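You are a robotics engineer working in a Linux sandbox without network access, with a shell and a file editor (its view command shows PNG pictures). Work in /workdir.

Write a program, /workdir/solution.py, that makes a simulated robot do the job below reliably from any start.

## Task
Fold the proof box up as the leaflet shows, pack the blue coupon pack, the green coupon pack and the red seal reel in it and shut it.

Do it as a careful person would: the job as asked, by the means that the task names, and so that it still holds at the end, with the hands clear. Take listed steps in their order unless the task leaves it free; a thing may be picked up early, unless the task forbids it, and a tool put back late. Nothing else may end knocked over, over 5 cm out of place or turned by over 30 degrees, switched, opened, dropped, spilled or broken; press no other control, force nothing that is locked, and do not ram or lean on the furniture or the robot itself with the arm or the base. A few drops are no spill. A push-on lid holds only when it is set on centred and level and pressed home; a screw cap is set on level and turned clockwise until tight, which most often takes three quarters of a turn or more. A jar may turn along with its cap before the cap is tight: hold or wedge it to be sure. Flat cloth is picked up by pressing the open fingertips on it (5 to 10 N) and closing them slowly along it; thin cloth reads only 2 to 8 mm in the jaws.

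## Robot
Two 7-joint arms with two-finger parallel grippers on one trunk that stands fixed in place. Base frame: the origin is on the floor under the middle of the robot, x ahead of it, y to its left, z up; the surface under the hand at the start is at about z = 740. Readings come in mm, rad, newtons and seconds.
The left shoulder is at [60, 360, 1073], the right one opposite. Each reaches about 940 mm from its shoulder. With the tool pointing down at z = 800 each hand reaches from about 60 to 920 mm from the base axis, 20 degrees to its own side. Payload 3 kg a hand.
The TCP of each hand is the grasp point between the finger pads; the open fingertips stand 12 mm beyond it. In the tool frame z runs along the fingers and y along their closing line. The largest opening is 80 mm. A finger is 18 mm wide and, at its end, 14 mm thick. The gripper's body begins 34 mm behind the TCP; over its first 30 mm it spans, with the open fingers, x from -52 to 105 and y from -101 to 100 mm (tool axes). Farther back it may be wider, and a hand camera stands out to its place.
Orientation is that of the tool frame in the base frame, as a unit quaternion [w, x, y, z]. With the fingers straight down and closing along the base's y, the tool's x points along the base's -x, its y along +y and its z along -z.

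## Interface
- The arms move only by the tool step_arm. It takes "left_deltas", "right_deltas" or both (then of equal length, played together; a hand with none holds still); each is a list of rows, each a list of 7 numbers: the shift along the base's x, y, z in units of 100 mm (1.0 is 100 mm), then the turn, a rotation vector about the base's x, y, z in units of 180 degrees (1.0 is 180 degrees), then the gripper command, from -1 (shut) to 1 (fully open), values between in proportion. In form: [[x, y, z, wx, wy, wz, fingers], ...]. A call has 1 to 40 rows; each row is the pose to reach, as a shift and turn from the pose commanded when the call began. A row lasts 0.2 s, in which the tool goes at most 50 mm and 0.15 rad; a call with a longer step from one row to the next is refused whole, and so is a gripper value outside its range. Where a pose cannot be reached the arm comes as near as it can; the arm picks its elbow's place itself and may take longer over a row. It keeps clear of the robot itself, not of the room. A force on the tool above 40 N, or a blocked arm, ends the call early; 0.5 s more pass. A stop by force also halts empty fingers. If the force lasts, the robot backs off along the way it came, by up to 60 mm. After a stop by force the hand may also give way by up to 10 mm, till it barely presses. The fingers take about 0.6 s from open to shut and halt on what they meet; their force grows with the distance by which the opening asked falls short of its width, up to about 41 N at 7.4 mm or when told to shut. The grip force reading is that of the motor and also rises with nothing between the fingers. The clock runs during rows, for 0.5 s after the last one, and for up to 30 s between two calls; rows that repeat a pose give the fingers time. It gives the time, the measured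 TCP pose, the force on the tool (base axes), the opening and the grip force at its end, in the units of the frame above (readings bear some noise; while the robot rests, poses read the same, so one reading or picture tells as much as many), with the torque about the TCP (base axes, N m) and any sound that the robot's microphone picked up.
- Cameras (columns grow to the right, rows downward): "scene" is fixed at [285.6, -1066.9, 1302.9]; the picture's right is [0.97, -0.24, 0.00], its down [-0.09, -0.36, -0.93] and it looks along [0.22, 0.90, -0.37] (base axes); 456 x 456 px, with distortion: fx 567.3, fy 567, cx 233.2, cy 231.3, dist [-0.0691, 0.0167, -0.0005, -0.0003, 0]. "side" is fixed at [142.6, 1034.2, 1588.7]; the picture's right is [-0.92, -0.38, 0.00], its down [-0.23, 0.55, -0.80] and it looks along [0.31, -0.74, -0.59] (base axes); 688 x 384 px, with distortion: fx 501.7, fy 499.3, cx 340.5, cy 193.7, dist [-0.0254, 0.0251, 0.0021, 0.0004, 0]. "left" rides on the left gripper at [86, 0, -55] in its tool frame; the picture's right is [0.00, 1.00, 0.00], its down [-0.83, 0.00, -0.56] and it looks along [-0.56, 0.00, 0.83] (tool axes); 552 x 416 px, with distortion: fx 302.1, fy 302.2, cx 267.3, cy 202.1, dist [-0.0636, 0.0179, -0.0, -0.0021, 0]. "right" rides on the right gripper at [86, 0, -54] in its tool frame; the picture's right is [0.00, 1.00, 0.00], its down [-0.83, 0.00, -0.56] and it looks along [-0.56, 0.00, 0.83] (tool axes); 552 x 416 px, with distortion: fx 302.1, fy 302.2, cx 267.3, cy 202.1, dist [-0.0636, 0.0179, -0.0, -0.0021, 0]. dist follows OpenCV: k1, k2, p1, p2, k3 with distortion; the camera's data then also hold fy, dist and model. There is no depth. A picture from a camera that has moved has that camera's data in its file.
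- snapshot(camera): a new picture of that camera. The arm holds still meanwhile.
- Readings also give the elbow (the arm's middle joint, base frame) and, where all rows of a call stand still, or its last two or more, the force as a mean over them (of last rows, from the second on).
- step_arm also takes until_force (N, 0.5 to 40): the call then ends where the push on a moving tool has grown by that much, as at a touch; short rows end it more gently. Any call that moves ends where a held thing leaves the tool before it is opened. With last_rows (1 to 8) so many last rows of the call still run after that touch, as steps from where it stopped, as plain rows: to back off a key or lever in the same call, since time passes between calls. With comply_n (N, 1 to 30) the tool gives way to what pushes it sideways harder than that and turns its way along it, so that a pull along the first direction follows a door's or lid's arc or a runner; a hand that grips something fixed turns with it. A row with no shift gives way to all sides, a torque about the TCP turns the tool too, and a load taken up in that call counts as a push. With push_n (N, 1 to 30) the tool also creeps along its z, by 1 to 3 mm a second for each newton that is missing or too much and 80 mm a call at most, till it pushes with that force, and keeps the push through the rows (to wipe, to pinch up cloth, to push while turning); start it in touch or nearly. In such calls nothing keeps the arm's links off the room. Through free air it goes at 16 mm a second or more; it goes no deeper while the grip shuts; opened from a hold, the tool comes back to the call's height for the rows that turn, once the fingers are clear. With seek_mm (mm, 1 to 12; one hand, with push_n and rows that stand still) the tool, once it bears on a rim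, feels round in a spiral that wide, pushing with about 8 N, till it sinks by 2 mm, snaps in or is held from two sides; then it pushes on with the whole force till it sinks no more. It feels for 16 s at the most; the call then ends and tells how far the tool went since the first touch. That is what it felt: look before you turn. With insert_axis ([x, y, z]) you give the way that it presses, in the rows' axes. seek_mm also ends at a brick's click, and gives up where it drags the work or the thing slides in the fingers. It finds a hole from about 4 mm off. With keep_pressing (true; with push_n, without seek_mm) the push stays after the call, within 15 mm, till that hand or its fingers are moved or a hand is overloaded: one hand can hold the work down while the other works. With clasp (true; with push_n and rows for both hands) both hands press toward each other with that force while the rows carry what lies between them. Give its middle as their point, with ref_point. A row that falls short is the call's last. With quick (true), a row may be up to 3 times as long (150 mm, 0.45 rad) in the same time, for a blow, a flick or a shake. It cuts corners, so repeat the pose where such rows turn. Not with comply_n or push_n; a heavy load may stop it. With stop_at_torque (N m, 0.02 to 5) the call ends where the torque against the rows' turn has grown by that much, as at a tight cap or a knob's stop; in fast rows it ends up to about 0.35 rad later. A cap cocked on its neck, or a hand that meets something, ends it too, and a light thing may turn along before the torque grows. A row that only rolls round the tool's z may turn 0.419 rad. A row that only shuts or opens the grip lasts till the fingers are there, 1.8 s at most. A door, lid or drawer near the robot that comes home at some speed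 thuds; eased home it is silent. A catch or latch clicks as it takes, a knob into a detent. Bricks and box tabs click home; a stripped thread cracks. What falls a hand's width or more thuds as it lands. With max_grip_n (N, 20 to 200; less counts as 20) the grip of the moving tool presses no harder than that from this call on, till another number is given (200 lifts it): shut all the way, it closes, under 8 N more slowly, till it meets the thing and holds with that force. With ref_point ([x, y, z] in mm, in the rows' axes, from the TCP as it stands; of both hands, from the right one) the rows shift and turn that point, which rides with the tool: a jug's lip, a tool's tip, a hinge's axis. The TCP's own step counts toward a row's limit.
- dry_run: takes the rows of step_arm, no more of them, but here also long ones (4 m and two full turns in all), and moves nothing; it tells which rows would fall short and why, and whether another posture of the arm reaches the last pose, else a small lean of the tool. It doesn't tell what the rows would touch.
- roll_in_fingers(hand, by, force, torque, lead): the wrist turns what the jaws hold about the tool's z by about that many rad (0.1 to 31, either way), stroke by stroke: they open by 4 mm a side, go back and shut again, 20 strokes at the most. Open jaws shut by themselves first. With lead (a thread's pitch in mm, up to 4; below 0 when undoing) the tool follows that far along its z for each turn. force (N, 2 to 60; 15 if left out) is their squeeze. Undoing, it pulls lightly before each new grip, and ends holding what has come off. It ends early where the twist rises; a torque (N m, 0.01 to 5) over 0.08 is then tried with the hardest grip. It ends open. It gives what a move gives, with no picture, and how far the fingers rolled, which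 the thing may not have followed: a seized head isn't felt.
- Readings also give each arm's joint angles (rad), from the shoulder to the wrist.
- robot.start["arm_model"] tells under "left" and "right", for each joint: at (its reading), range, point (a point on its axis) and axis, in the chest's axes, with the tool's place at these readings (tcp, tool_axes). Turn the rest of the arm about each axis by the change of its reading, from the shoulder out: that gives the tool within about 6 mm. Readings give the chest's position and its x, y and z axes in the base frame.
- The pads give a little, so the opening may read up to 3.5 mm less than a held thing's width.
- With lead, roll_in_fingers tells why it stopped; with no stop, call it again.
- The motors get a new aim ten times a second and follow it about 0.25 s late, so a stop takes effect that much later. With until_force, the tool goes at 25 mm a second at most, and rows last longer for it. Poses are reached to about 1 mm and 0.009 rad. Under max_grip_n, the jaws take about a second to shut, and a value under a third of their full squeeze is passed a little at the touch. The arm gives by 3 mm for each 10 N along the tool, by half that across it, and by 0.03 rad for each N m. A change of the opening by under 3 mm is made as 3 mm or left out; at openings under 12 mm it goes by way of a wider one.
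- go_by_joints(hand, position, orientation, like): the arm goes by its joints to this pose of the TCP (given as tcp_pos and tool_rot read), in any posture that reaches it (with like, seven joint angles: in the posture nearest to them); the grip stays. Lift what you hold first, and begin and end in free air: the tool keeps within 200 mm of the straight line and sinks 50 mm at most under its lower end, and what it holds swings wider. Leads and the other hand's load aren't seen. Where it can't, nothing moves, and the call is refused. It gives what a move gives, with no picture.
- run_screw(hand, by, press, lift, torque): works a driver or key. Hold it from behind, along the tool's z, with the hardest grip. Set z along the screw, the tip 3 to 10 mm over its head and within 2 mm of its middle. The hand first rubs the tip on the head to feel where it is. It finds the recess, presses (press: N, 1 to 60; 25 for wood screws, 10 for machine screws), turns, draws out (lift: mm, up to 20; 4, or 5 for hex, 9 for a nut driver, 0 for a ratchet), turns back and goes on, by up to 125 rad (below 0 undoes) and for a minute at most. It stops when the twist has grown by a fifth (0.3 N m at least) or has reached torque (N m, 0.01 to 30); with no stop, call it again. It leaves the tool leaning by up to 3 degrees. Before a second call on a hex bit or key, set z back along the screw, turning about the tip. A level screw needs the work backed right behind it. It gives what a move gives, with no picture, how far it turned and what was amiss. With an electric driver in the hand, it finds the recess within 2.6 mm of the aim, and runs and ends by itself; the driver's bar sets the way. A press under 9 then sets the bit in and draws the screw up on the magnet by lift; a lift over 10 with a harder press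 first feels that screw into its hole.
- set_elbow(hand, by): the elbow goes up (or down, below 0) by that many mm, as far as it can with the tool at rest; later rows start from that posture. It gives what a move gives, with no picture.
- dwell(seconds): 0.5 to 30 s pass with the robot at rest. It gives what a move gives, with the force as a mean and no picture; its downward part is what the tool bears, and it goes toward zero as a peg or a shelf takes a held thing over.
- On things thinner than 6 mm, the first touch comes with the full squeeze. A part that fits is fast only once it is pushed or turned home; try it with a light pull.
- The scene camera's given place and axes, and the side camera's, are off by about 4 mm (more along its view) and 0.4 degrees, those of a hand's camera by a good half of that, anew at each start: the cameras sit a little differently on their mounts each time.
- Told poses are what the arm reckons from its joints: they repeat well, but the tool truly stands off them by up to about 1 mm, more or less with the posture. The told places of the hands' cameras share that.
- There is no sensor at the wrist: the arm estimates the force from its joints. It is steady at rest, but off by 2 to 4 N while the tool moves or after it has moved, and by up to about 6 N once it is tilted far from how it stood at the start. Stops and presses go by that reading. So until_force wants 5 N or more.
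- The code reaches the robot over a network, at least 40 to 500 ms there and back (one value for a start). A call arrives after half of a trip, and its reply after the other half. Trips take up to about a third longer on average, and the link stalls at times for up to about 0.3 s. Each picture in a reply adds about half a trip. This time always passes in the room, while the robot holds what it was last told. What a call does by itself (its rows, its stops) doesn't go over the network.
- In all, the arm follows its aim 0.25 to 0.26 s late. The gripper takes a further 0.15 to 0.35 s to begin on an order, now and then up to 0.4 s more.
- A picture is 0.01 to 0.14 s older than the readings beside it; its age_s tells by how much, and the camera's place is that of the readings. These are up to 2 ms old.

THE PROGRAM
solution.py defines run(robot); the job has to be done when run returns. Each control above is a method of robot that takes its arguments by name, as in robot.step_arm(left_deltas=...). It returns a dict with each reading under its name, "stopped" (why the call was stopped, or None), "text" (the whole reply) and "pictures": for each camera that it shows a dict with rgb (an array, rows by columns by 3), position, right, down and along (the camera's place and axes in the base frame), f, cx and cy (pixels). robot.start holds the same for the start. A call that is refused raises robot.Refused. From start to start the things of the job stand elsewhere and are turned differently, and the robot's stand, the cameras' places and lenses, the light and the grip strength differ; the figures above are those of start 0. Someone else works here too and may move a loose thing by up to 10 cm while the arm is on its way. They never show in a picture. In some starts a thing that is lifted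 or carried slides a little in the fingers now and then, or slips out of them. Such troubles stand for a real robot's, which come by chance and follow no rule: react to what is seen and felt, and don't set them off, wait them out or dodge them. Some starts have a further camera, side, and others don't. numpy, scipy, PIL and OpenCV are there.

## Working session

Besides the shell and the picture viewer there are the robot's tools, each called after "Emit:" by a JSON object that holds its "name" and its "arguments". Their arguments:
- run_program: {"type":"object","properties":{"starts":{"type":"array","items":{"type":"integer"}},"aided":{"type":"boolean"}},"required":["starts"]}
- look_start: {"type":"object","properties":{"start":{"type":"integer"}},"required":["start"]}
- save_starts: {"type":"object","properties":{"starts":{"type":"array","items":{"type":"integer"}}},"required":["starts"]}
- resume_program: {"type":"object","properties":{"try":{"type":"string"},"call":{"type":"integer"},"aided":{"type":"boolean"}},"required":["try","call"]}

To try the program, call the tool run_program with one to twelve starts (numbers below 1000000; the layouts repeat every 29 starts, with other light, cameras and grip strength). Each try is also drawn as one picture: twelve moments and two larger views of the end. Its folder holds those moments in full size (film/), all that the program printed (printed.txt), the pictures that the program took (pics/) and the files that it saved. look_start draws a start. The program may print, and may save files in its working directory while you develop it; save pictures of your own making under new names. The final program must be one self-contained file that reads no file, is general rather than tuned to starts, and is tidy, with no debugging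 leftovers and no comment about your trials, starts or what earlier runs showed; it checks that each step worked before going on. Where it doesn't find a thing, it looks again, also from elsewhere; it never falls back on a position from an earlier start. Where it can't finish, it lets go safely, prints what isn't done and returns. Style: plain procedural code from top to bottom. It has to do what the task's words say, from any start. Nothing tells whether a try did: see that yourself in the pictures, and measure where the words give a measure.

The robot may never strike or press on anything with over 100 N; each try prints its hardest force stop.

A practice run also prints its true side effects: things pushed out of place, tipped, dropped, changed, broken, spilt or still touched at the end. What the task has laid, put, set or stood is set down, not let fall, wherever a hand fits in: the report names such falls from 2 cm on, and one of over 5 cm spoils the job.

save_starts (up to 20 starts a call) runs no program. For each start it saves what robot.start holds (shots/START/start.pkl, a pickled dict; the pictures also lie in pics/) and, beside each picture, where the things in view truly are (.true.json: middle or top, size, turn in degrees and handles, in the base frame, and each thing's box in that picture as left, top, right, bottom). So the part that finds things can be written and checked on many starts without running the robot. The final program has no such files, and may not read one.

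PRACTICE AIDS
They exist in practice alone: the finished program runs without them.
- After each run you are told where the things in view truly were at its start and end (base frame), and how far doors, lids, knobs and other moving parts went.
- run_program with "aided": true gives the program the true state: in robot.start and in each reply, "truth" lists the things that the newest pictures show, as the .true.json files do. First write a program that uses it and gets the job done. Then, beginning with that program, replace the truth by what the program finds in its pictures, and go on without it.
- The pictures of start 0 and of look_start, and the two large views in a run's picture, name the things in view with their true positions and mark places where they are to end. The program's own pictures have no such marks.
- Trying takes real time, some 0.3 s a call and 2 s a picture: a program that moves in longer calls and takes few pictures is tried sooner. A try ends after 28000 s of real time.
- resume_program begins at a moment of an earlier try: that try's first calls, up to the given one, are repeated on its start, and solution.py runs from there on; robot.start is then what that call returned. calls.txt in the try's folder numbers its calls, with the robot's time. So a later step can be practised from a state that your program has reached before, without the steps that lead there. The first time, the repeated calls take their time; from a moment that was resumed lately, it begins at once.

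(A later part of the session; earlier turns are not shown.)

```bash
cd /workdir; cat build.sh; ls src; wc -l src/*; cat src/p3_steps.py
```

```text
#!/bin/sh
cd /workdir
if [ "$1" = final ]; then cat src/p1_motion.py src/p2_vision.py src/p3_steps.py src/p4_run.py > solution.py
else cat src/p1_motion.py src/p2_vision.py src/p3_steps.py src/p4_run.py src/dbg.py src/$1.py > solution.py; fi
python3 -m py_compile solution.py; python3 -m pyflakes solution.py 2>/dev/null | grep -v 'redefinition\|multiple' | head
dbg.py
p1_motion.py
p2_vision.py
p3_steps.py
p4_run.py
t1.py
t2.py
t3.py
t3_reopen.py
t4.py
t5.py
t6.py
t7.py
t8.py
  181 src/dbg.py
  232 src/p1_motion.py
  355 src/p2_vision.py
  858 src/p3_steps.py
  134 src/p4_run.py
    7 src/t1.py
    2 src/t2.py
   10 src/t3.py
   17 src/t3_reopen.py
   20 src/t4.py
   20 src/t5.py
   15 src/t6.py
    6 src/t7.py
   31 src/t8.py
 1888 total


# ---------------------------------------------------------------- looking

def look_with_both(left_pose, right_pose):
    move({LEFT: [left_pose] * 2, RIGHT: [right_pose] * 2})
    straighten_arms()
    return [look(LEFT), look(RIGHT)]


def survey():
    """Pictures of the whole table from high up, each time from slightly different places."""
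    lift_hands(240)
    ahead, aside = ((0, 0), (40, 50), (-30, 25))[S.surveys % 3]
    S.surveys += 1
    views = []
    for x, y, height, lean in ((400, 360, 430, 5), (440, 150, 430, 5), (400, 230, 450, 28)):
        views += look_with_both(*[viewpoint((x + ahead, side * (y + aside), height), 180, lean) for side in (1, -1)])
    return views


def find_box_anew(known=True):
    """Looks for the box all over the table and gives those views. One that was seen before cannot have turned far."""
    views = survey()
    searches = [((550, 0, S.box[2]), (300, 380, 60 if known else 180))]
    for middle, spread in [(S.box, (160, 160, 45))] * known + searches:
        fits = []
        for choice in S.unsure[0] if S.unsure else [{}]:
            angles = {**S.angles, **choice}
            fits.append(fit_box(views, search_box(views, angles, middle, spread), angles, list(choice)))
        box, angles, share = max(fits, key=lambda fit: fit[2])
        if share > 0.4:
            S.box, S.angles = box, angles
            return views
    raise Trouble("the box was not found")


def lift_hands(height=130):
    """Takes both hands straight up, clear of the box."""
    if min(tip(hand)[2] for hand in (LEFT, RIGHT)) < height - 10:
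        move({hand: [shifted(hand, UP * max(0, height - tip(hand)[2]))] for hand in (LEFT, RIGHT)})


def part_hands():
    """Takes the hands apart sideways; from one behind the other, the arms would meet on their next way."""
    lack = 280 - tip(LEFT)[1] + tip(RIGHT)[1]
    if lack > 0:
        move({LEFT: [shifted(LEFT, (0, lack / 2, 0))], RIGHT: [shifted(RIGHT, (0, -lack / 2, 0))]})


def overlook(shift=(0, 0), lean=15):
    lift_hands()
    x, y = np.clip(from_box((-55, 85, 0))[:2], (340, -180), (530, 180)) + shift
    return look_with_both(viewpoint((x, y + 130, 310), 180, lean), viewpoint((x, y - 130, 310), 180, lean))


def may_change(*names, angles=range(0, 106, 7)):
    """Notes the creases that the next look at the box has to measure afresh."""
    S.unsure = [[{name: angle} for angle in angles] for name in names]


def match_box(views, changed):
    """Fits the box's pose to the views, then its creases too. Tells whether it matches them."""
    before = S.angles
    for loose in ([], [name for name in PANELS if (before[name] or name in changed) and name not in S.fixed]):
        S.angles = dict(before)
        for choices in S.unsure:
            S.angles.update(likeliest(views, choices))
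        S.box, S.angles, share = fit_box(views, S.box, S.angles, loose)
    return share > 0.7


def locate():
    """Looks at the box and updates its pose and its creases."""
    last_seen = S.box, dict(S.angles)
    changed = {name for choices in S.unsure for name in choices[0]}
    for again in (False, True):
        if again:
            find_box_anew()
        views = overlook()
        matches = match_box(views, changed)
        if matches and any(8 < S.angles[name] < 70 for name in changed & {*SIDES, *WINGS, "flap"}):
            views += overlook((-90, 85), 5)  # from one place, a short panel looks the same flat and half raised
            matches = match_box(views, changed)
        if matches:
            S.angles.update({name: ear_seen(views, name) for name in changed & EARS.keys()})
            S.unsure = []
            return
        S.box, S.angles = last_seen[0], dict(last_seen[1])
    raise Trouble("the box does not look as it should")


def calibrate_cameras():
    """Finds how the cameras sit on the hands, from views of the flat blank from several sides."""
    views = overlook()
    for height in (270, 150):
        views += look_with_both(viewpoint(from_box((0, 350, height)), 90, 0), viewpoint(from_box((0, -200, height)), 270, 0))
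    box, _, share = fit_box(views, S.box, S.angles, calibrate=True)
    if share < 0.85:
        raise Trouble("the views of the blank do not agree")
    S.box, S.calibrated = box, True
    locate()


def find_item_anew(name):
    place = search_item(survey(), name)
    if place is None:
        raise Trouble(f"the {name} was not found")
    S.places[name] = place


def sight_item(view, name):
    """The middle of the item's colour, whether the item lies flat, and the direction across that colour; or None."""
    span = np.arange(-130, 130, 1.0)
    points = grid(span + S.places[name][0], span + S.places[name][1], ITEM_HEIGHT)
    colour = np.nan_to_num(from_above([view], points, lambda v: colour_of(v, name)))
    for gap in (3, 21) if "reel" in name else (3,):  # on its rim, the reel shows only thin frames round its seals
        patch = np.uint8(colour > 0.5)
        for operation, size in ((cv2.MORPH_CLOSE, gap), (cv2.MORPH_OPEN, 7), (cv2.MORPH_CLOSE, 15)):
            patch = cv2.morphologyEx(patch, operation, np.ones((size, size), np.uint8))
        contours = cv2.findContours(patch, cv2.RETR_EXTERNAL, cv2.CHAIN_APPROX_NONE)[0]
        contours = [contour for contour in contours if 700 < cv2.contourArea(cv2.convexHull(contour)) < 4000]
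        if contours:
            (j, i), (along, across), angle = cv2.minAreaRect(max(contours, key=cv2.contourArea))
            flat = min(along, across) > 36 if "reel" in name else max(along, across) > 42
            return points[0, 0, :2] + (i, j), flat, 90 - angle - (90 if along > across else 0)
    return None


# ---------------------------------------------------------------- handling the items

def stand_by(hand):
    """Takes a hand out of the other one's way."""
    go(hand, on_table((430, 440 if hand == LEFT else -440, 250), tool(180), 80))


def sight_closely(hand, name):
    """Looks at the item from above until the camera is right over it. Gives whether it lies flat, and its direction."""
    for _ in range(3):
        heading = 0 if np.linalg.norm(from_shoulder(hand, S.places[name])) > 540 else 180
        go(hand, *[viewpoint((*S.places[name], 210), heading, 34)] * 2)
        found = sight_item(look(hand), name)
        if found is None:
            break
        off = np.linalg.norm(found[0] - S.places[name])
        S.places[name] = found[0]
        if off < 12:
            return found[1:]
    S.lost.add(name)
    raise Trouble(f"the {name} is not where it was")


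def near_box(name, margin=70):
    return np.all(abs(to_box((*S.places[name], 0))[:2] - (0, 105)) < (90 + margin, 195 + margin))


def propped_up(hand, name):
    """A last, slanting look at the item. It shows whether it has moved, and how high up it leans on the box."""
    view = look(hand)
    found = sight_item(view, name)
    if found is not None:
        seems, should = found[0] - view.position[:2], S.places[name] - view.position[:2]
        nearer = np.clip(1 - should @ seems / (seems @ seems), 0, 0.35 * near_box(name))
        if np.linalg.norm(seems * (1 - nearer) - should) < 20:
            return max(0, nearer * (view.position[2] - ITEM_HEIGHT) - 8)
    raise Trouble(f"the {name} has moved")


def toward_room(name):
    """The direction, in the box frame, that leads an item away from the standing card beside it."""
    place = to_box((*S.places[name], 0))
    if near_box(name, 0):
        away = (0, 190 * (place[1] > 85), 0) - place
    else:
        away = place - np.clip(place, (-80, -80, 0), (80, 290, 0))
    return away / np.linalg.norm(away)


def card_in_jaws(pose):
    """Whether a standing part of the box would be between the fingertips in this pose."""
    position, axes, width = pose
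    ends = np.array([position + axes @ (0, side * (width / 2 + 2), 6) for side in (-1, 1)])
    for name, (rotation, shift) in fold_up(S.box, S.angles).items():
        a, b = (ends - shift) @ rotation - UP * CARD / 2
        if a[2] * b[2] < 0 and abs(rotation[2, 2]) < 0.7:
            x, y, _ = a + (b - a) * a[2] / (a[2] - b[2])
            if cv2.pointPolygonTest(np.float32(PANELS[name][3]), (x, y), False) > 0:
                return True
    return False


def draw_clear(hand, name, axes):
    """Slides an item that has fallen against the card away from it, with the fingertips on its top."""
    rise(hand, 85)
    go(hand, *[on_table((*S.places[name], 85), axes, 0)] * 3)
    if touch(hand, on_table((*S.places[name], 15), axes, 0), step=4):
        if hand == LEFT:
            hold(RIGHT, 0, -85, 270, 270, 40, top=51)
        else:
            hold(LEFT, 0, 280, 90, 90, 20)
        go(hand, shifted(hand, toward_room(name) * 35), step=3, push_n=6)
        S.places[name] = from_box(tip(hand))[:2]


def lay_flat(hand, name, axes):
    """Tips over an item that has fallen on its edge."""
    across = axes[:2, 0] * np.sign(axes[:, 0] @ turn(UP, S.box[2]) @ toward_room(name))
    go(hand, *[on_table((*S.places[name] - 26 * across, height), axes, 0) for height in (110, 70, 70)])
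    go(hand, *[on_table((*S.places[name] + way * across, 42), axes, 0) for way in (-26, 15)], until_force=12, step=3)
    rise(hand, 110)


def lift_out(hand, name, axes):
    """Takes the reel, which stands on its rim by the card, to where there is room to tip it. Tells whether it could."""
    *way, down = [on_table((*S.places[name], height), axes, ITEMS[name].width + 9) for height in (110, 62, 62, 18)]
    go(hand, *way)
    if card_in_jaws(down) or (touch(hand, down, push=8, step=3) and tip(hand)[2] > 27):
        rise(hand, 110)
        return False
    go(hand, *[shifted(hand, width=0)] * 4, max_grip_n=30)
    S.held = (hand, name, axes, tip(hand)[2])
    set_down(free_place(name)[0], tool(180), 0, box_height() + 18)
    return True


def pick(name):
    """Grips the item and gives the hand that holds it."""
    if name in S.lost:
        find_item_anew(name)
        S.lost.remove(name)
    hand, item = LEFT if S.places[name][1] > 0 else RIGHT, ITEMS[name]
    lift_hands()
    stand_by(other(hand))
    flat, direction = sight_closely(hand, name)
    least = 65 if hand == LEFT else 115
    heading = 180 if flat and "reel" in name else (direction - least) % 180 + least
    x, y = from_shoulder(hand, S.places[name])
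    lean = np.interp(np.hypot(x, y), [260, 335, 770, 860], [15, 0, 0, -25])
    axes = tool(heading, np.degrees(np.arctan2(y, x)), lean)
    cramped = near_box(name) and box_height() > 15
    if not flat:
        if not (cramped and "reel" in name and lift_out(hand, name, axes)):
            lay_flat(hand, name, axes)
        raise Trouble(f"the {name} did not lie flat")
    width, low = item.width + (9 if cramped else 22), 6 + CARD * near_box(name, 10) + 30 * abs(axes[2, 1])

    def over(height, width):
        return on_table((*S.places[name], height), axes, width)

    go(hand, over(110, 80), *[over(low + (75 if cramped else 55), 80)] * 2)
    low += propped_up(hand, name)
    go(hand, *[over(low + height, width) for height in ((60, 55, 50) if cramped else (40, 30, 22))])
    blocked = card_in_jaws(over(low, width)) or touch(hand, over(low, width), push=12, step=5)
    if not blocked:
        go(hand, *[over(low, 0)] * 4, max_grip_n=30)
    if blocked or abs(opening(hand) - item.width + 1) > 4:
        grip(hand, width, max_grip_n=200)
        if cramped:
            draw_clear(hand, name, axes)
        raise Trouble(f"the fingers did not get round the {name}")
    S.held = (hand, name, axes, low)
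    return hand


def carry_to(hand, pose):
    """Where the straight way would brush past something at the back of the table, keeps nearer to the robot."""
    ends, free = (S.aim[hand], pose), clearance()
    room = [free.flat[distance_from(point[:2]).argmin()] for point in np.linspace(ends[0][0], pose[0], 20)]
    if min(room) < min(160, room[0] - 5, room[-1] - 5):
        for position, axes, width in ends:
            go(hand, (np.minimum(position, (S.goal[0] + 30, np.inf, np.inf)), axes, width), step=30)
    go(hand, pose, pose, step=30)


def set_down(place, axes, floor, carry):
    """Carries the held item with its underside `carry` above the table and sets it down."""
    hand, name, _, low = S.held
    go(hand, shifted(hand, UP * (carry + low - tip(hand)[2])), step=25)
    carry_to(hand, on_table((*place, carry + low), axes, 0))
    if opening(hand) < ITEMS[name].width - 6:
        raise Trouble(f"the {name} slipped out")
    go(hand, on_table((*place, min(carry, floor + 52) + low), axes, 0), step=15)
    touch(hand, on_table((*place, floor + 2), axes, 0), step=4)
    S.places[name], S.held = np.array(place), None
    grip(hand, ITEMS[name].width + 7, max_grip_n=200)
    go(hand, shifted(hand, UP * 110), step=25)


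def box_height():
    return max((PRISMS[name] @ rotation.T + shift)[:, 2].max() for name, (rotation, shift) in fold_up(S.box, S.angles).items())


def pack(name):
    """Sets an item on its seat in the tray and notes how far off it has come to lie, as a share of its play."""
    S.off_seat.pop(name, None)
    locate()
    hand = pick(name)
    over_lid = to_box((*S.places[name], 0))[1] > 90
    set_down(from_box((*ITEMS[name].seat, 0))[:2], tool(180 + S.box[2]), CARD, box_height() + 18 if over_lid else 68)
    flat, direction = sight_closely(hand, name)
    locate()
    askew = 0 if "reel" in name else abs((direction - S.box[2] + 90) % 180 - 90)
    if flat:
        S.off_seat[name] = max(*abs(to_box((*S.places[name], 0))[:2] - ITEMS[name].seat) / ITEMS[name].play, askew / 7.5)


# ---------------------------------------------------------------- laying the blank out

WORK_Y = -114


def work_pose():
    """Where the blank is to lie: square to the robot, with room for the hands on both long sides."""
    beyond = S.clutter[:, (YS > WORK_Y - 130) & (YS < WORK_Y + 340)].any(1) & (XS > S.edge + 150)
    farthest = XS[beyond].min(initial=900) - 200
    return np.array([max(min(max(500, S.edge + 160), farthest, 570), S.edge + 110, 400), WORK_Y, 0])


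def room_around_work():
    """Each cell's distance from all that the blank and the hands will pass over."""
    way = [footprint(S.box + (S.goal - S.box) * t, 145, -195, 340) for t in np.linspace(0, 1, 9)]
< truncated lines 357-554 >
...tays."""
    squeeze = [(100, 22), (110, 17), (120, 12), (128, 8), (136, 5), (143, 3)]
    squeeze += [(149, 2), (155, 1.5), (161, 1.5)] if sign_y > 0 else [(143, 2), (143, 1.5)]

    def pose(inward, onward, width, height=32):
        lean = np.clip(-inward / 2, 0, 15) if sign_x < 0 else 0
        return on_box((sign_x * (91.5 - inward), sign_y * (83 + onward), height), tool(270, 0, lean), width)

    def face(angle, radius):
        cos, sin = cos_sin(angle)
        return radius * sin - 1.5 * cos, radius * cos + 1.5 * sin + 9

    go(RIGHT, pose(-38, 42, 0, 90), pose(-38, 42, 0, 54))
    go(RIGHT, pose(-38, 42, 0), step=12)
    way = [pose(-27, 42, 0)] + [pose(face(angle, 34)[0] - 14, face(angle, 34)[1], 0) for angle in range(0, 76, 15)]
    go(RIGHT, *way, pose(14, 15, 0), pose(7, 15, 0))
    grip(RIGHT, 62)
    way = []
    for angle, gap in squeeze:
        inward, onward = face(angle, 38)
        middle, width = (inward - gap) / 2, inward + gap
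        way.append(pose(middle, onward, width))
    go(RIGHT, *way, way[-1], way[-1])
    wait(5 if sign_y > 0 else 3)
    go(RIGHT, *[pose(middle, onward, width + 12)] * 2,
       *[pose(middle + 20 * t, onward, width + 12 + (68 - width) * t) for t in (0.25, 0.5, 0.75, 1, 1, 1)])
    go(RIGHT, shifted(RIGHT, UP * 58))


EARS = {"near back ear": (-1, 1), "far back ear": (1, 1), "far front ear": (1, -1), "near front ear": (-1, -1)}


def ears_out():
    """A back ear has to stay square at least, or its lower edge wedges the back wall."""
    return [name for name in EARS if S.angles[name] < (90 if "back" in name else 70)]


def fold_ears():
    move({LEFT: [on_box((0, 285, 130), tool(90, 90, 20), 80)], RIGHT: [on_box((-60, -30, 130), tool(270), 0)]})
    hold(LEFT, 0, 280, 90, 90, 20)
    may_change(*ears_out(), angles=(0, 15, 45, 90))
    S.fixed.update(EARS)
    for name in ears_out():
        turn_ear_in(*EARS[name])
        S.angles[name] = 90
    let_up(LEFT)
    locate()


FRONT = ("front wall", "wall top", "inner wall")
FRONT_STATES = [dict(zip(FRONT, (wall, *bends))) for wall in (12, 30, 50, 70, 90)
                for bends in ((5, 0), (30, 10), (50, 25), (55, 55), (90, 90))]


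def raise_front():
    """Lifts the front wall and what hangs on it off the table."""
    move({LEFT: [on_box((0, 100, 130), tool(180), 0)], RIGHT: [on_box((0, -210, 130), tool(270), 80)]})
    hold(LEFT, 0, 30, 180, 90, 8, width=0)
    may_change("front wall")
    under = pry(RIGHT, LEFT, (0, -86.5), 270, 103.8, 270, push=8, width=80)
    for angle in (5.5, 8, 12, 17):
        go(RIGHT, raising(under, 103.8, angle), step=3)
    go(RIGHT, *[raising(under, 103.8 - angle / 15, angle) for angle in range(24, 61, 6)], step=8)
    go(RIGHT, shifted(RIGHT, (0, -64, 5)), step=10)
    let_up(LEFT)
    locate()


def at_front(y, height, width, lean=0):
    """The jaws across the front wall, with the corner of the inner finger's pad at this place."""
    return on_box((0, y, height), tool(180, 270, lean), width, (0, width / 2, 12))


def inner_wall_face(angle, radius):
    """A point on the inner wall when it and the wall top are turned by this much in all over the upright front wall."""
    cos, sin = cos_sin(angle)
    cos_half, sin_half = cos_sin(angle / 2)
    return -86.5 + 6.8 * sin_half + radius * sin - 1.5 * cos, 49.5 + 6.8 * cos_half + radius * cos + 1.5 * sin


def push_front_over():
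    """Stands the straight front wall up with the shut fingers, turns the inner wall level and opens over them."""
    go(RIGHT, at_front(-220, 110, 0, 15), at_front(-220, 25, 0, 15))
    go(RIGHT, at_front(-215, 10, 0, 15), step=8)
    way = []
    for angle in range(10, 91, 8):
        cos, sin = cos_sin(angle)
        way.append(at_front(-100.5 - 100 * cos - 1.5 * sin, max(10, 100 * sin - 13), 0, 15 * min(1, (90 - angle) / 30)))
    go(RIGHT, *way)
    way = [inner_wall_face(angle, 32 + angle / 8) for angle in range(10, 91, 10)]
    go(RIGHT, *[at_front(y - 14, height, 0) for y, height in way])
    go(RIGHT, *[at_front(*inner_wall_face(90, 31), width) for width in (15, 30, 45, 56, 56, 56, 56)])


def catch_front():
    """Scoops up a front wall that has sprung back bent with the outer finger, then brings the inner one down on it."""
    def outer(angle, radius, width, lean, lift=0):
        cos, sin = cos_sin(angle)
        point = (0, -86.5 - radius * cos - 1.5 * sin, radius * sin + lift)
        return on_box(point, tool(180, 270, lean), width, (0, -width / 2, 12))

    angles = np.linspace(np.clip(S.angles["front wall"] - 15, 8, 50), 90, 9)
    leans = np.interp(angles, (10, 50), (25, 40))
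    go(RIGHT, outer(angles[0], 58, 80, leans[0], 100), outer(angles[0], 58, 80, leans[0], 20))
    go(RIGHT, *map(outer, angles, (58, 48, 43, 40, 38, 37, 37, 37, 37), [80] * 9, leans), step=8)
    go(RIGHT, outer(90, 37, 70, 48), outer(90, 37, 60, 50), outer(90, 37, 60, 50), outer(90, 37, 44, 28), step=5)


def squeeze_front(from_angle):
    """Turns the inner wall down between the jaws, and tells whether it has come near enough to its slots."""
    way = []
    for angle, gap, radius in ((100, 16, 32), (110, 12, 33), (120, 8, 34), (130, 5, 35),
                               (140, 3, 37), (148, 2, 39), (154, 2, 41), (158, 2, 42)):
        y, height = inner_wall_face(angle, radius)
        if angle >= from_angle:
            way.append(at_front(y, height, y + 88 + gap))
    for _ in range(8):
        if not go(RIGHT, *way, until_force=16, step=4):
            break
        passed = sum(position[2] > measured(RIGHT)[0][2] for position, _, _ in way)
        way = way[max(0, passed - 1):]
        go(RIGHT, shifted(RIGHT, UP * 3))
    let_up(LEFT)
    go(RIGHT, at_front(-57, 12, 33), at_front(-57, 8.5, 33), at_front(-57, 8.5, 33), step=2)
    go(RIGHT, *[at_front(width - 89, 8.5, width) for width in (28, 28, 23, 23, 18, 18, 14, 14)])
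    return 8 < opening(RIGHT) < 30


def roll_front():
    """Stands the front wall up, turns its top over the ears and latches the inner wall's tabs."""
    move({LEFT: [on_box((0, 215, 130), tool(90, 90, 20), 80)], RIGHT: [on_box((0, -220, 130), tool(180), 0)]})
    hold(LEFT, 0, 200, 90, 90, 20)
    S.unsure = [FRONT_STATES]
    if S.angles["wall top"] + S.angles["inner wall"] > 50:
        catch_front()
        near_slots = squeeze_front(120)
    else:
        push_front_over()
        near_slots = squeeze_front(100)
    for _ in range(5):
        if near_slots and not latched():
            with suppress(Trouble):
                latch()
    grip(RIGHT, 80)
    rise(RIGHT, 75)
    if latched():
        S.angles.update(dict.fromkeys(FRONT + SIDES, 89.5))
        S.fixed.update(FRONT + SIDES)
        may_change()
    locate()


def latch():
    """The jaws bring the tabs to their slots and hold them there lightly while the palm presses them home."""
    go(RIGHT, *[on_box((0, -83, 9.5), tool(180), 16)] * 2, max_grip_n=200)
    grip(RIGHT, 0)
    grip(RIGHT, 0, max_grip_n=20)
    touch(RIGHT, shifted(RIGHT, -UP * 18), push=28)
    grip(RIGHT, 13, max_grip_n=200)
    touch(RIGHT, shifted(RIGHT, -UP * 12), push=22)


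def latched():
    """Each of the inner wall's two tabs clicks as it takes."""
    return S.clicks >= 2


LID_STATES = [{"back wall": wall, "lid": lid} for wall, lid in
              ((2, 4), (12, 6), (25, 12), (40, 25), (10, 45), (50, 45), (65, 55), (85, 35), (85, 60), (90, 75), (90, 90))]


def hold_tray():
    height = max(130, box_height() + 30)
    move({LEFT: [on_box((0, 340, height), tool(90), 46)], RIGHT: [on_box((0, -115, height), tool(270, 270, 40), 80)]})
    hold(RIGHT, 0, -85, 270, 270, 40, top=51)
    S.unsure = [LID_STATES]


def behind_lid(outward, height, _square, lean):
    return on_box((0, 86.5 + outward, height), tool(90, 90, lean), 46, (-9, 0, 12))


def bearing(length, angle, overlap, under=behind_lid):
    """The pose of the fingers that bear the lid at this angle, `overlap` in from the lid's end."""
    wall_cos, wall_sin = cos_sin(np.interp(angle, [0, 30, 90, 130, 180], [0, 18, 64, 88, 90]))
    cos, sin = cos_sin(angle)
    lean = np.interp(angle, [2, 8, 14, 20, 90, 130, 150, 180], [0, 10, 30, 45, 45, 30, 15, 8])
    back_cos, back_sin = cos_sin(max(angle, 90 - lean))
    return under(48 * wall_cos + length * cos + 1.5 * sin - overlap * back_cos,
                 1 + 48 * wall_sin + length * sin - 1.5 * cos - overlap * back_sin,
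                 np.clip((angle - 18) / 12, 0, 1), lean)


def lid_angle():
    return S.angles["back wall"] + S.angles["lid"]


def start_lid(length, gap):
    """Gets the fingertips under the lid's end and raises it a little. Deeper in, it would butt on the pads' ledge."""
    if lid_angle() > 57 or 48 * cos_sin(S.angles["back wall"])[1] + length * cos_sin(lid_angle())[1] > 18:
        go(LEFT, behind_lid(length + 80, 80, 1, 25), behind_lid(length + 80, 22, 1, 25))
        go(LEFT, behind_lid(length + 70, 11, 1, 25), behind_lid(length + 43, 11, 1, 25), step=8)
        go(LEFT, *[bearing(length, angle, 12) for angle in (12, 14, 17, 20, 25, 30)], step=10)
    else:
        under = pry(LEFT, RIGHT, (0, 86.5), 90, 48 + length, 90, push=6.5, gap=gap)
        for angle in (4, 7, 10):
            go(LEFT, bearing(length, angle, 5.5, under), step=5)
        go(LEFT, *[bearing(length, angle, 5.5, under) for angle in (12, 14, 17, 20)],
           bearing(length, 25, 9, under), bearing(length, 30, 12, under), step=10)


def back_wall_seen():
    """How far the back wall has come up with the lid that the fingers bear; the lid's own crease may give instead."""
    _, y, z = tip(LEFT, (-9, 0, 12))
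    choices = [{"back wall": wall, "lid": np.degrees(np.arctan2(z - 48 * sin - 1.5, y - 48 * cos - 88)) - wall}
               for wall in range(15, 86, 5) for cos, sin in [cos_sin(wall)]]
    seen = likeliest([look(LEFT), look(RIGHT)], choices + LID_STATES[:5])
    if seen not in choices:
        raise Trouble("the lid has slipped off the fingers")
    return seen["back wall"]


def swing_back_wall_up(length, gap, overlaps):
    """Raises the back wall by swinging the lid, and tells whether it followed. If not, the fingers end behind it."""
    if lid_angle() >= 85:
        go(LEFT, behind_lid(120, 130, 1, 35), behind_lid(75, 35, 1, 35))
        return False
    start_lid(length, gap)
    bent = (S.angles["lid"] / 14) ** 2
    for angles, least in (((40, 50, 60, 70, 70), 38), ((80, 90, 97, 105, 105), 68)):
        go(LEFT, *[bearing(length, angle, np.interp(angle, (30, 45, 70), overlaps) + bent) for angle in angles], step=20)
        if back_wall_seen() < least:
            go(LEFT, behind_lid(43, length - 34, 1, 45), behind_lid(43, 80, 1, 45), behind_lid(46, 35, 1, 35), step=12)
            return False
    go(LEFT, bearing(length, 115, 20), bearing(length, 125, 20), step=20)
    return True


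def push_back_wall_up():
    """Lifts the wall by the lid's foot until the fingers can get in behind the wall itself, then pushes it upright."""
    go(LEFT, *[behind_lid(*np.multiply(cos_sin(angle), 48) + (1.5, 18.5), 1, 35) for angle in range(20, 71, 10)], step=6)
    wait(3)
    go(LEFT, behind_lid(53, 40, 1, 35), behind_lid(53, 12, 1, 35), step=8)
    go(LEFT, *[raising(behind_lid, 48, angle, 35) for angle in np.linspace(25, 93, 6)], step=6)
    wait(3)


def lid_lies_back():
    return abs(S.angles["back wall"]) + abs(S.angles["lid"]) < 20


def fold_back_wall():
    """Stands the back wall up, then lays the lid back to have its wings and flap folded."""
    hold_tray()
    if not S.wall_folded:
        if swing_back_wall_up(202, 7, (12, 9, 6)):
            back = [bearing(202, angle, 20) for angle in range(115, 44, -10)]
        else:
            push_back_wall_up()
            back = [behind_lid(60, 45, 1, 35)]
        S.wall_folded = True
        go(LEFT, *back, on_box((0, 360, 130), tool(90, 90, 30), 46), step=30)
    arc = [np.multiply(cos_sin(angle), 190 + angle / 3) + (86.5, 3) for angle in range(100, 9, -15)]
    go(LEFT, on_box((0, 360, 275), tool(90), 80), on_box((0, arc[0][0], 275), tool(90), 80))
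    go(LEFT, *[on_box((0, y, height), tool(90), 80) for y, height in arc], on_box((0, 275, 12), tool(90), 80), step=25)
    touch(LEFT, on_box((0, 275, -3), tool(90), 80), push=10)
    wait(4)
    rise(LEFT, 60)
    let_up(RIGHT)
    S.angles.update(LID_STATES[0])
    locate()


def fold_flap():
    """The flap is left a little open, so that it springs against the front wall and keeps the lid shut."""
    move({LEFT: [on_box((0, 355, 130), tool(90), 46)], RIGHT: [on_box((0, 170, 130), tool(270, 270, 15), 80)]})
    hold(RIGHT, 0, 200, 270, 270, 15)
    fold("flap", LEFT, RIGHT, (0, 297.7), 38.8, 90, 120, lean=22)
    locate()


def lid_at(*angles):
    """Poses of the fingers on the lid, near its hinge, where they leave room for the other hand at the flap."""
    return [bearing(164, angle, 100) for angle in angles]


def before_flap(y, height):
    return on_box((0, y, height), tool(270, 270, 40), 80, (-9, 0, 12))


def swing_lid():
    """Brings the lid over the tray. The back wall has to stand first, or the wings catch on the ears."""
    hold_tray()
    if swing_back_wall_up(164, 28, (12, 12, 20)):
        onward = [bearing(164, angle, 20) for angle in (133, 142, 150, 158)]
    else:
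        push_back_wall_up()
        go(LEFT, behind_lid(1, 50, 1, 35), behind_lid(-10, 78, 1, 35),
           behind_lid(-30, 85, 1, 30), behind_lid(-49, 96, 1, 25), step=6)
        onward = lid_at(143, 150, 157)
    let_up(RIGHT)
    go(RIGHT, before_flap(-145, 90))
    go(LEFT, *onward, step=8)


def tuck_flap():
    """One hand bears down on the lid while the other nudges the flap on till it drops in behind the front wall."""
    go(LEFT, *lid_at(161), step=8)
    go(RIGHT, before_flap(-110, 90), before_flap(-90, 86), before_flap(-78, 76), step=4)
    move({LEFT: lid_at(164), RIGHT: [before_flap(-74, 64.5)]}, step=2)
    go(LEFT, *lid_at(168, 173, 173), step=1.5)
    for y in range(-72, -49, 2):
        if measured(LEFT)[0][2] - S.aim[LEFT][0][2] < 4:
            go(RIGHT, before_flap(y - 16, 66), before_flap(-135, 90), step=4)
            return
        go(RIGHT, *[before_flap(y, 64.5)] * 2)
    raise Trouble("the flap does not go in")


def shut():
    """Swings the lid over, tucks its flap in and presses it level with the front wall."""
    if lid_angle() < 140:
        swing_lid()
    else:
        move({LEFT: [behind_lid(20, 170, 1, 20)], RIGHT: [before_flap(-170, 190), before_flap(-135, 90)]})
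    S.unsure = [LID_STATES, [{"flap": angle} for angle in (25, 45, 65, 90)]]
    if lid_angle() < 168:
        tuck_flap()
    move({LEFT: lid_at(177, 177), RIGHT: [before_flap(-160, 110), before_flap(-230, 150)]}, step=10)
    wait(5)
    go(LEFT, behind_lid(-70, 75, 1, 8), on_box((0, -76, 75), tool(90), 46), on_box((0, -76, 62), tool(90), 46), step=20)
    touch(LEFT, on_box((0, -76, 45), tool(90), 46), push=15)
    wait(5)
    let_up(LEFT)
    S.angles.update(LID_STATES[-1], flap=90)
    locate()


def is_shut():
    return lid_angle() > 175
```

```bash
cd /workdir; sed -n 355,556p src/p3_steps.py
```

```text
    """Slides the box to its place with a fingertip of each hand pressed lightly on it.

    A hand that moves away from the robot leans ahead, so that its fingers trail and do not dig in.
    """
    spots = np.array([(x, y, CARD) for y in range(-150, 291, 20) for x in (0, -50, 50)], float)
    if box_height() > 15:
        spots = spots[(spots[:, 0] == 0) & (spots[:, 1] > 25)]
    spots = spots[from_box(spots)[:, 0] > max(S.edge + 30, 300)]
    rights, lefts = (spots[np.linalg.norm(from_shoulder(hand, from_box(spots)), axis=1) < 760] for hand in (RIGHT, LEFT))
    pairs = [(abs(b[1] - a[1] - 360) + abs(a[1] + b[1] - 140) / 4 + abs(a[0]) + abs(b[0]), tuple(a), tuple(b))
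             for a in rights for b in lefts if from_box(b)[1] - from_box(a)[1] > 130 and b[1] - a[1] > 255]
    if not pairs:
        raise Trouble("the box is out of reach")
    spots = dict(zip((RIGHT, LEFT), min(pairs)[1:]))

    leans = {hand: 15 * (from_box(spot, S.goal)[0] > from_box(spot)[0]) for hand, spot in spots.items()}
    corners = {hand: (-9 if leans[hand] else 0, 0, 12) for hand in spots}

    def over(hand, box, height):
        return on_table(from_box((*spots[hand][:2], height), box), tool(180, 0, leans[hand]), 0, corners[hand])

    move({hand: [over(hand, S.box, 130), over(hand, S.box, 16)] for hand in spots})
    move({hand: [over(hand, S.box, 7)] for hand in spots}, step=4)
    for hand in spots:
        if not touch(hand, over(hand, S.box, -3)):
            raise Trouble("the box was not felt")
    way = [S.box + (S.goal - S.box) * t for t in np.linspace(0, 1.1, 7)]
    move({hand: [over(hand, box, tip(hand, corners[hand])[2]) for box in way[:1] * 3 + way] for hand in spots}, step=4, push_n=9)
    S.box = S.goal.copy()
    move({hand: [shifted(hand, UP * 17)] for hand in spots}, step=6)
    for hand in spots:
        resync(hand)
    locate()


# ---------------------------------------------------------------- folding

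def hold(hand, x, y, heading, lean_to, lean, width=80, top=CARD):
    """Pins the box to the table with the fingertips."""
    axes = tool(heading, lean_to, lean)
    at = (9 * np.round(toward(heading) @ toward(lean_to)), 0, 12)
    go(hand, on_box((x, y, top + 77), axes, width, at), on_box((x, y, top + 11), axes, width, at))
    go(hand, on_box((x, y, top + 4), axes, width, at), step=4)
    if not touch(hand, on_box((x, y, top - 6), axes, width, at)):
        raise Trouble("the box was not felt")
    press(hand)


def pry(hand, holder, hinge, out, length, heading, raised=0, push=10, width=46, gap=7):
    """Gets a finger under the edge of a panel that lies flat on the table.

    One finger pushes against the edge and lifts it by friction; the hand then rolls and turns so
    that the other finger takes over lower down. Gives a function for that finger's poses:
    out from the hinge, up, how far the hand has come square again (0 to 1), and its lean.
    """
    normal, along = toward(out), toward(out + 90)
    upright = tool(heading, out, 0.5)
    half, lift, spring = width / 2 + 14, 7.5, push / 1.8
    first = (-9 * np.sign(toward(heading) @ normal), half * np.sign(upright[:, 1] @ along), 12)
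    second = (first[0], -first[1], 12)
    skew, drop = np.degrees(2.5 / half), lift - 1.2

    def pose(finger, radius, height, yaw, roll, lean=0):
        axes = turn(along, lean) @ turn(normal, np.degrees(roll / (2 * half))) @ turn(UP, yaw) @ upright
        point = (*hinge, 0) + normal * radius + UP * height + along * (half if finger is first else -half)
        return on_box(point, axes, width, finger)

    def lifting(radius, height, roll=-1):
        return pose(first, radius, height, skew, roll)

    def under(outward, height, square, lean):
        rest = 1 - square
        return pose(second, outward + (slack - spring) * rest, floor + height, -skew * rest, drop * rest, lean)

    go(hand, lifting(length + gap, 45), lifting(length + gap, 12))
    go(hand, lifting(length + gap, 4), step=4)
    on_the_table = touch(hand, lifting(length + gap, -5))
    floor = tip(hand, first)[2] + 0.4
    if not on_the_table and raised < 12:
        go(hand, lifting(length + gap, 14), lifting(length - 18, 14), lifting(length - 18, 7), step=8)
        touch(hand, lifting(length - 18, -1))
        floor = tip(hand, first)[2] + 0.4 - CARD
        go(hand, lifting(length - 18, 12), lifting(length + gap, 12), lifting(length + gap, 4), step=8)
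    if from_box((*hinge, 0) + normal * (length + 12))[0] < S.edge:
        floor += 0.8  # beside the table, a finger that dips below its top would catch on its edge
    go(hand, lifting(length + gap - 1, floor))
    idle = force(hand)
    press(holder)
    if raised >= 12:
        floor, slack = max(floor, 0), spring - 4
        return under
    radius = length - 3
    for tries_left in (3, 2, 1, 0):
        go(hand, lifting(radius, floor), step=2)
        missing = push - (force(hand) - idle) @ turn(UP, S.box[2]) @ normal
        if missing < 1.5 or not tries_left:
            break
        radius -= min(3.5, missing / 1.8)
    if missing > push - 2:
        raise Trouble("the panel's edge was not felt")
    slack = radius + spring - length
    for height in (2, 4.5, lift):
        radius = slack + np.sqrt((length - spring) ** 2 - (0.85 * height) ** 2)
        go(hand, lifting(radius, floor + height, height - 1.2), step=2)
    go(hand, pose(first, radius, floor + lift, skew / 2, drop), pose(first, radius, floor + lift, 0, drop))
    go(hand, pose(second, radius, floor + 1.2, -skew / 2, drop), pose(second, radius, floor + 1.2, -skew, drop))
    return under


def raising(under, length, angle, lean=0):
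    """The pose of a finger that bears a pried panel at this angle."""
    cos, sin = cos_sin(angle)
    square = np.clip((angle - 25) / 45, 0, 1)
    overlap = 5.3 + 4.2 * square
    back_cos, back_sin = cos_sin(max(angle, 90 - lean))
    return under(length * cos + 1.5 * sin - overlap * back_cos,
                 length * sin - overlap * back_sin + 1.5 * max(0, -cos), square, lean)


def fold(name, hand, holder, hinge, length, heading, most, lean=28, seconds=6):
    """Folds a panel up and on to the angle `most`, from which it springs back to stand."""
    may_change(name)
    raised = S.angles[name]
    under = pry(hand, holder, hinge, PANELS[name][2], length, heading, raised)
    for angle in np.degrees(6.5 / length) + np.array([4, 9, 15, 22]):
        if angle > raised - 10:
            go(hand, raising(under, length, angle), step=3)
    angles = [40, 48, 56, 64, 72, 81, 90, *np.linspace(100, most, 9)]
    way = [raising(under, length, angle, np.interp(angle, [32, 64, 90, 130], [0, 0.65, 0.85, 1]) * lean) for angle in angles]
    go(hand, *[pose for angle, pose in zip(angles, way) if angle > raised - 10], step=8)
    wait(seconds)
    go(hand, *way[-2:5:-1], under(length * 0.6, length * 0.8, 1, 20), under(length * 0.6 + 15, 80, 1, 20), step=12)
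    let_up(holder)


def fold_lengthwise(name, x, y, length, most, seconds):
    """Folds a side or a wing; the hands stand one behind the other and lean apart."""
    sign = 1 if name.startswith("far") else -1
    far = LEFT if from_box((0, y, 0))[1] > 0 else RIGHT
    hand, holder = (far, other(far)) if sign > 0 else (other(far), far)
    out = 90 - 90 * sign
    aside = {LEFT: 130, RIGHT: -130}
    ready = {hand: (sign * (x + length + 5), 60, tool(180, out, 12)), holder: (-sign * 50, 80, tool(180, out + 180, 20))}
    move({h: [on_box((at, y + aside[h] * share, height), axes, 60) for share, height in ((1, 130), (0.5, 80), (0, z))]
          for h, (at, z, axes) in ready.items()})
    hold(holder, -sign * 40, y, 180, out + 180, 20)
    fold(name, hand, holder, (sign * x, y), length, 180, most, seconds=seconds)
    move({h: [shifted(h, UP * (85 - tip(h)[2])), shifted(h, (0, aside[h], 130 - tip(h)[2]))] for h in aside})
    locate()


SIDES = ("near side", "far side")
WINGS = ("near wing", "far wing")


def fold_side(name):
    fold_lengthwise(name, 91.5, 0, 48, 154, 10)


def fold_wing(name):
    fold_lengthwise(name, 87, 228, 40, 158, 6)


def turn_ear_in(sign_x, sign_y):
    """Pushes an ear in with the shut fingers, then squeezes it against its side so that it stays."""
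    squeeze = [(100, 22), (110, 17), (120, 12), (128, 8), (136, 5), (143, 3)]
    squeeze += [(149, 2), (155, 1.5), (161, 1.5)] if sign_y > 0 else [(143, 2), (143, 1.5)]

    def pose(inward, onward, width, height=32):
        lean = np.clip(-inward / 2, 0, 15) if sign_x < 0 else 0
        return on_box((sign_x * (91.5 - inward), sign_y * (83 + onward), height), tool(270, 0, lean), width)

    def face(angle, radius):
        cos, sin = cos_sin(angle)
        return radius * sin - 1.5 * cos, radius * cos + 1.5 * sin + 9

    go(RIGHT, pose(-38, 42, 0, 90), pose(-38, 42, 0, 54))
    go(RIGHT, pose(-38, 42, 0), step=12)
    way = [pose(-27, 42, 0)] + [pose(face(angle, 34)[0] - 14, face(angle, 34)[1], 0) for angle in range(0, 76, 15)]
    go(RIGHT, *way, pose(14, 15, 0), pose(7, 15, 0))
    grip(RIGHT, 62)
    way = []
    for angle, gap in squeeze:
        inward, onward = face(angle, 38)
        middle, width = (inward - gap) / 2, inward + gap
        way.append(pose(middle, onward, width))
    go(RIGHT, *way, way[-1], way[-1])
    wait(5 if sign_y > 0 else 3)
    go(RIGHT, *[pose(middle, onward, width + 12)] * 2,
       *[pose(middle + 20 * t, onward, width + 12 + (68 - width) * t) for t in (0.25, 0.5, 0.75, 1, 1, 1)])
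    go(RIGHT, shifted(RIGHT, UP * 58))


EARS = {"near back ear": (-1, 1), "far back ear": (1, 1), "far front ear": (1, -1), "near front ear": (-1, -1)}


def ears_out():
    """A back ear has to stay square at least, or its lower edge wedges the back wall."""
    return [name for name in EARS if S.angles[name] < (90 if "back" in name else 70)]


def fold_ears():
```

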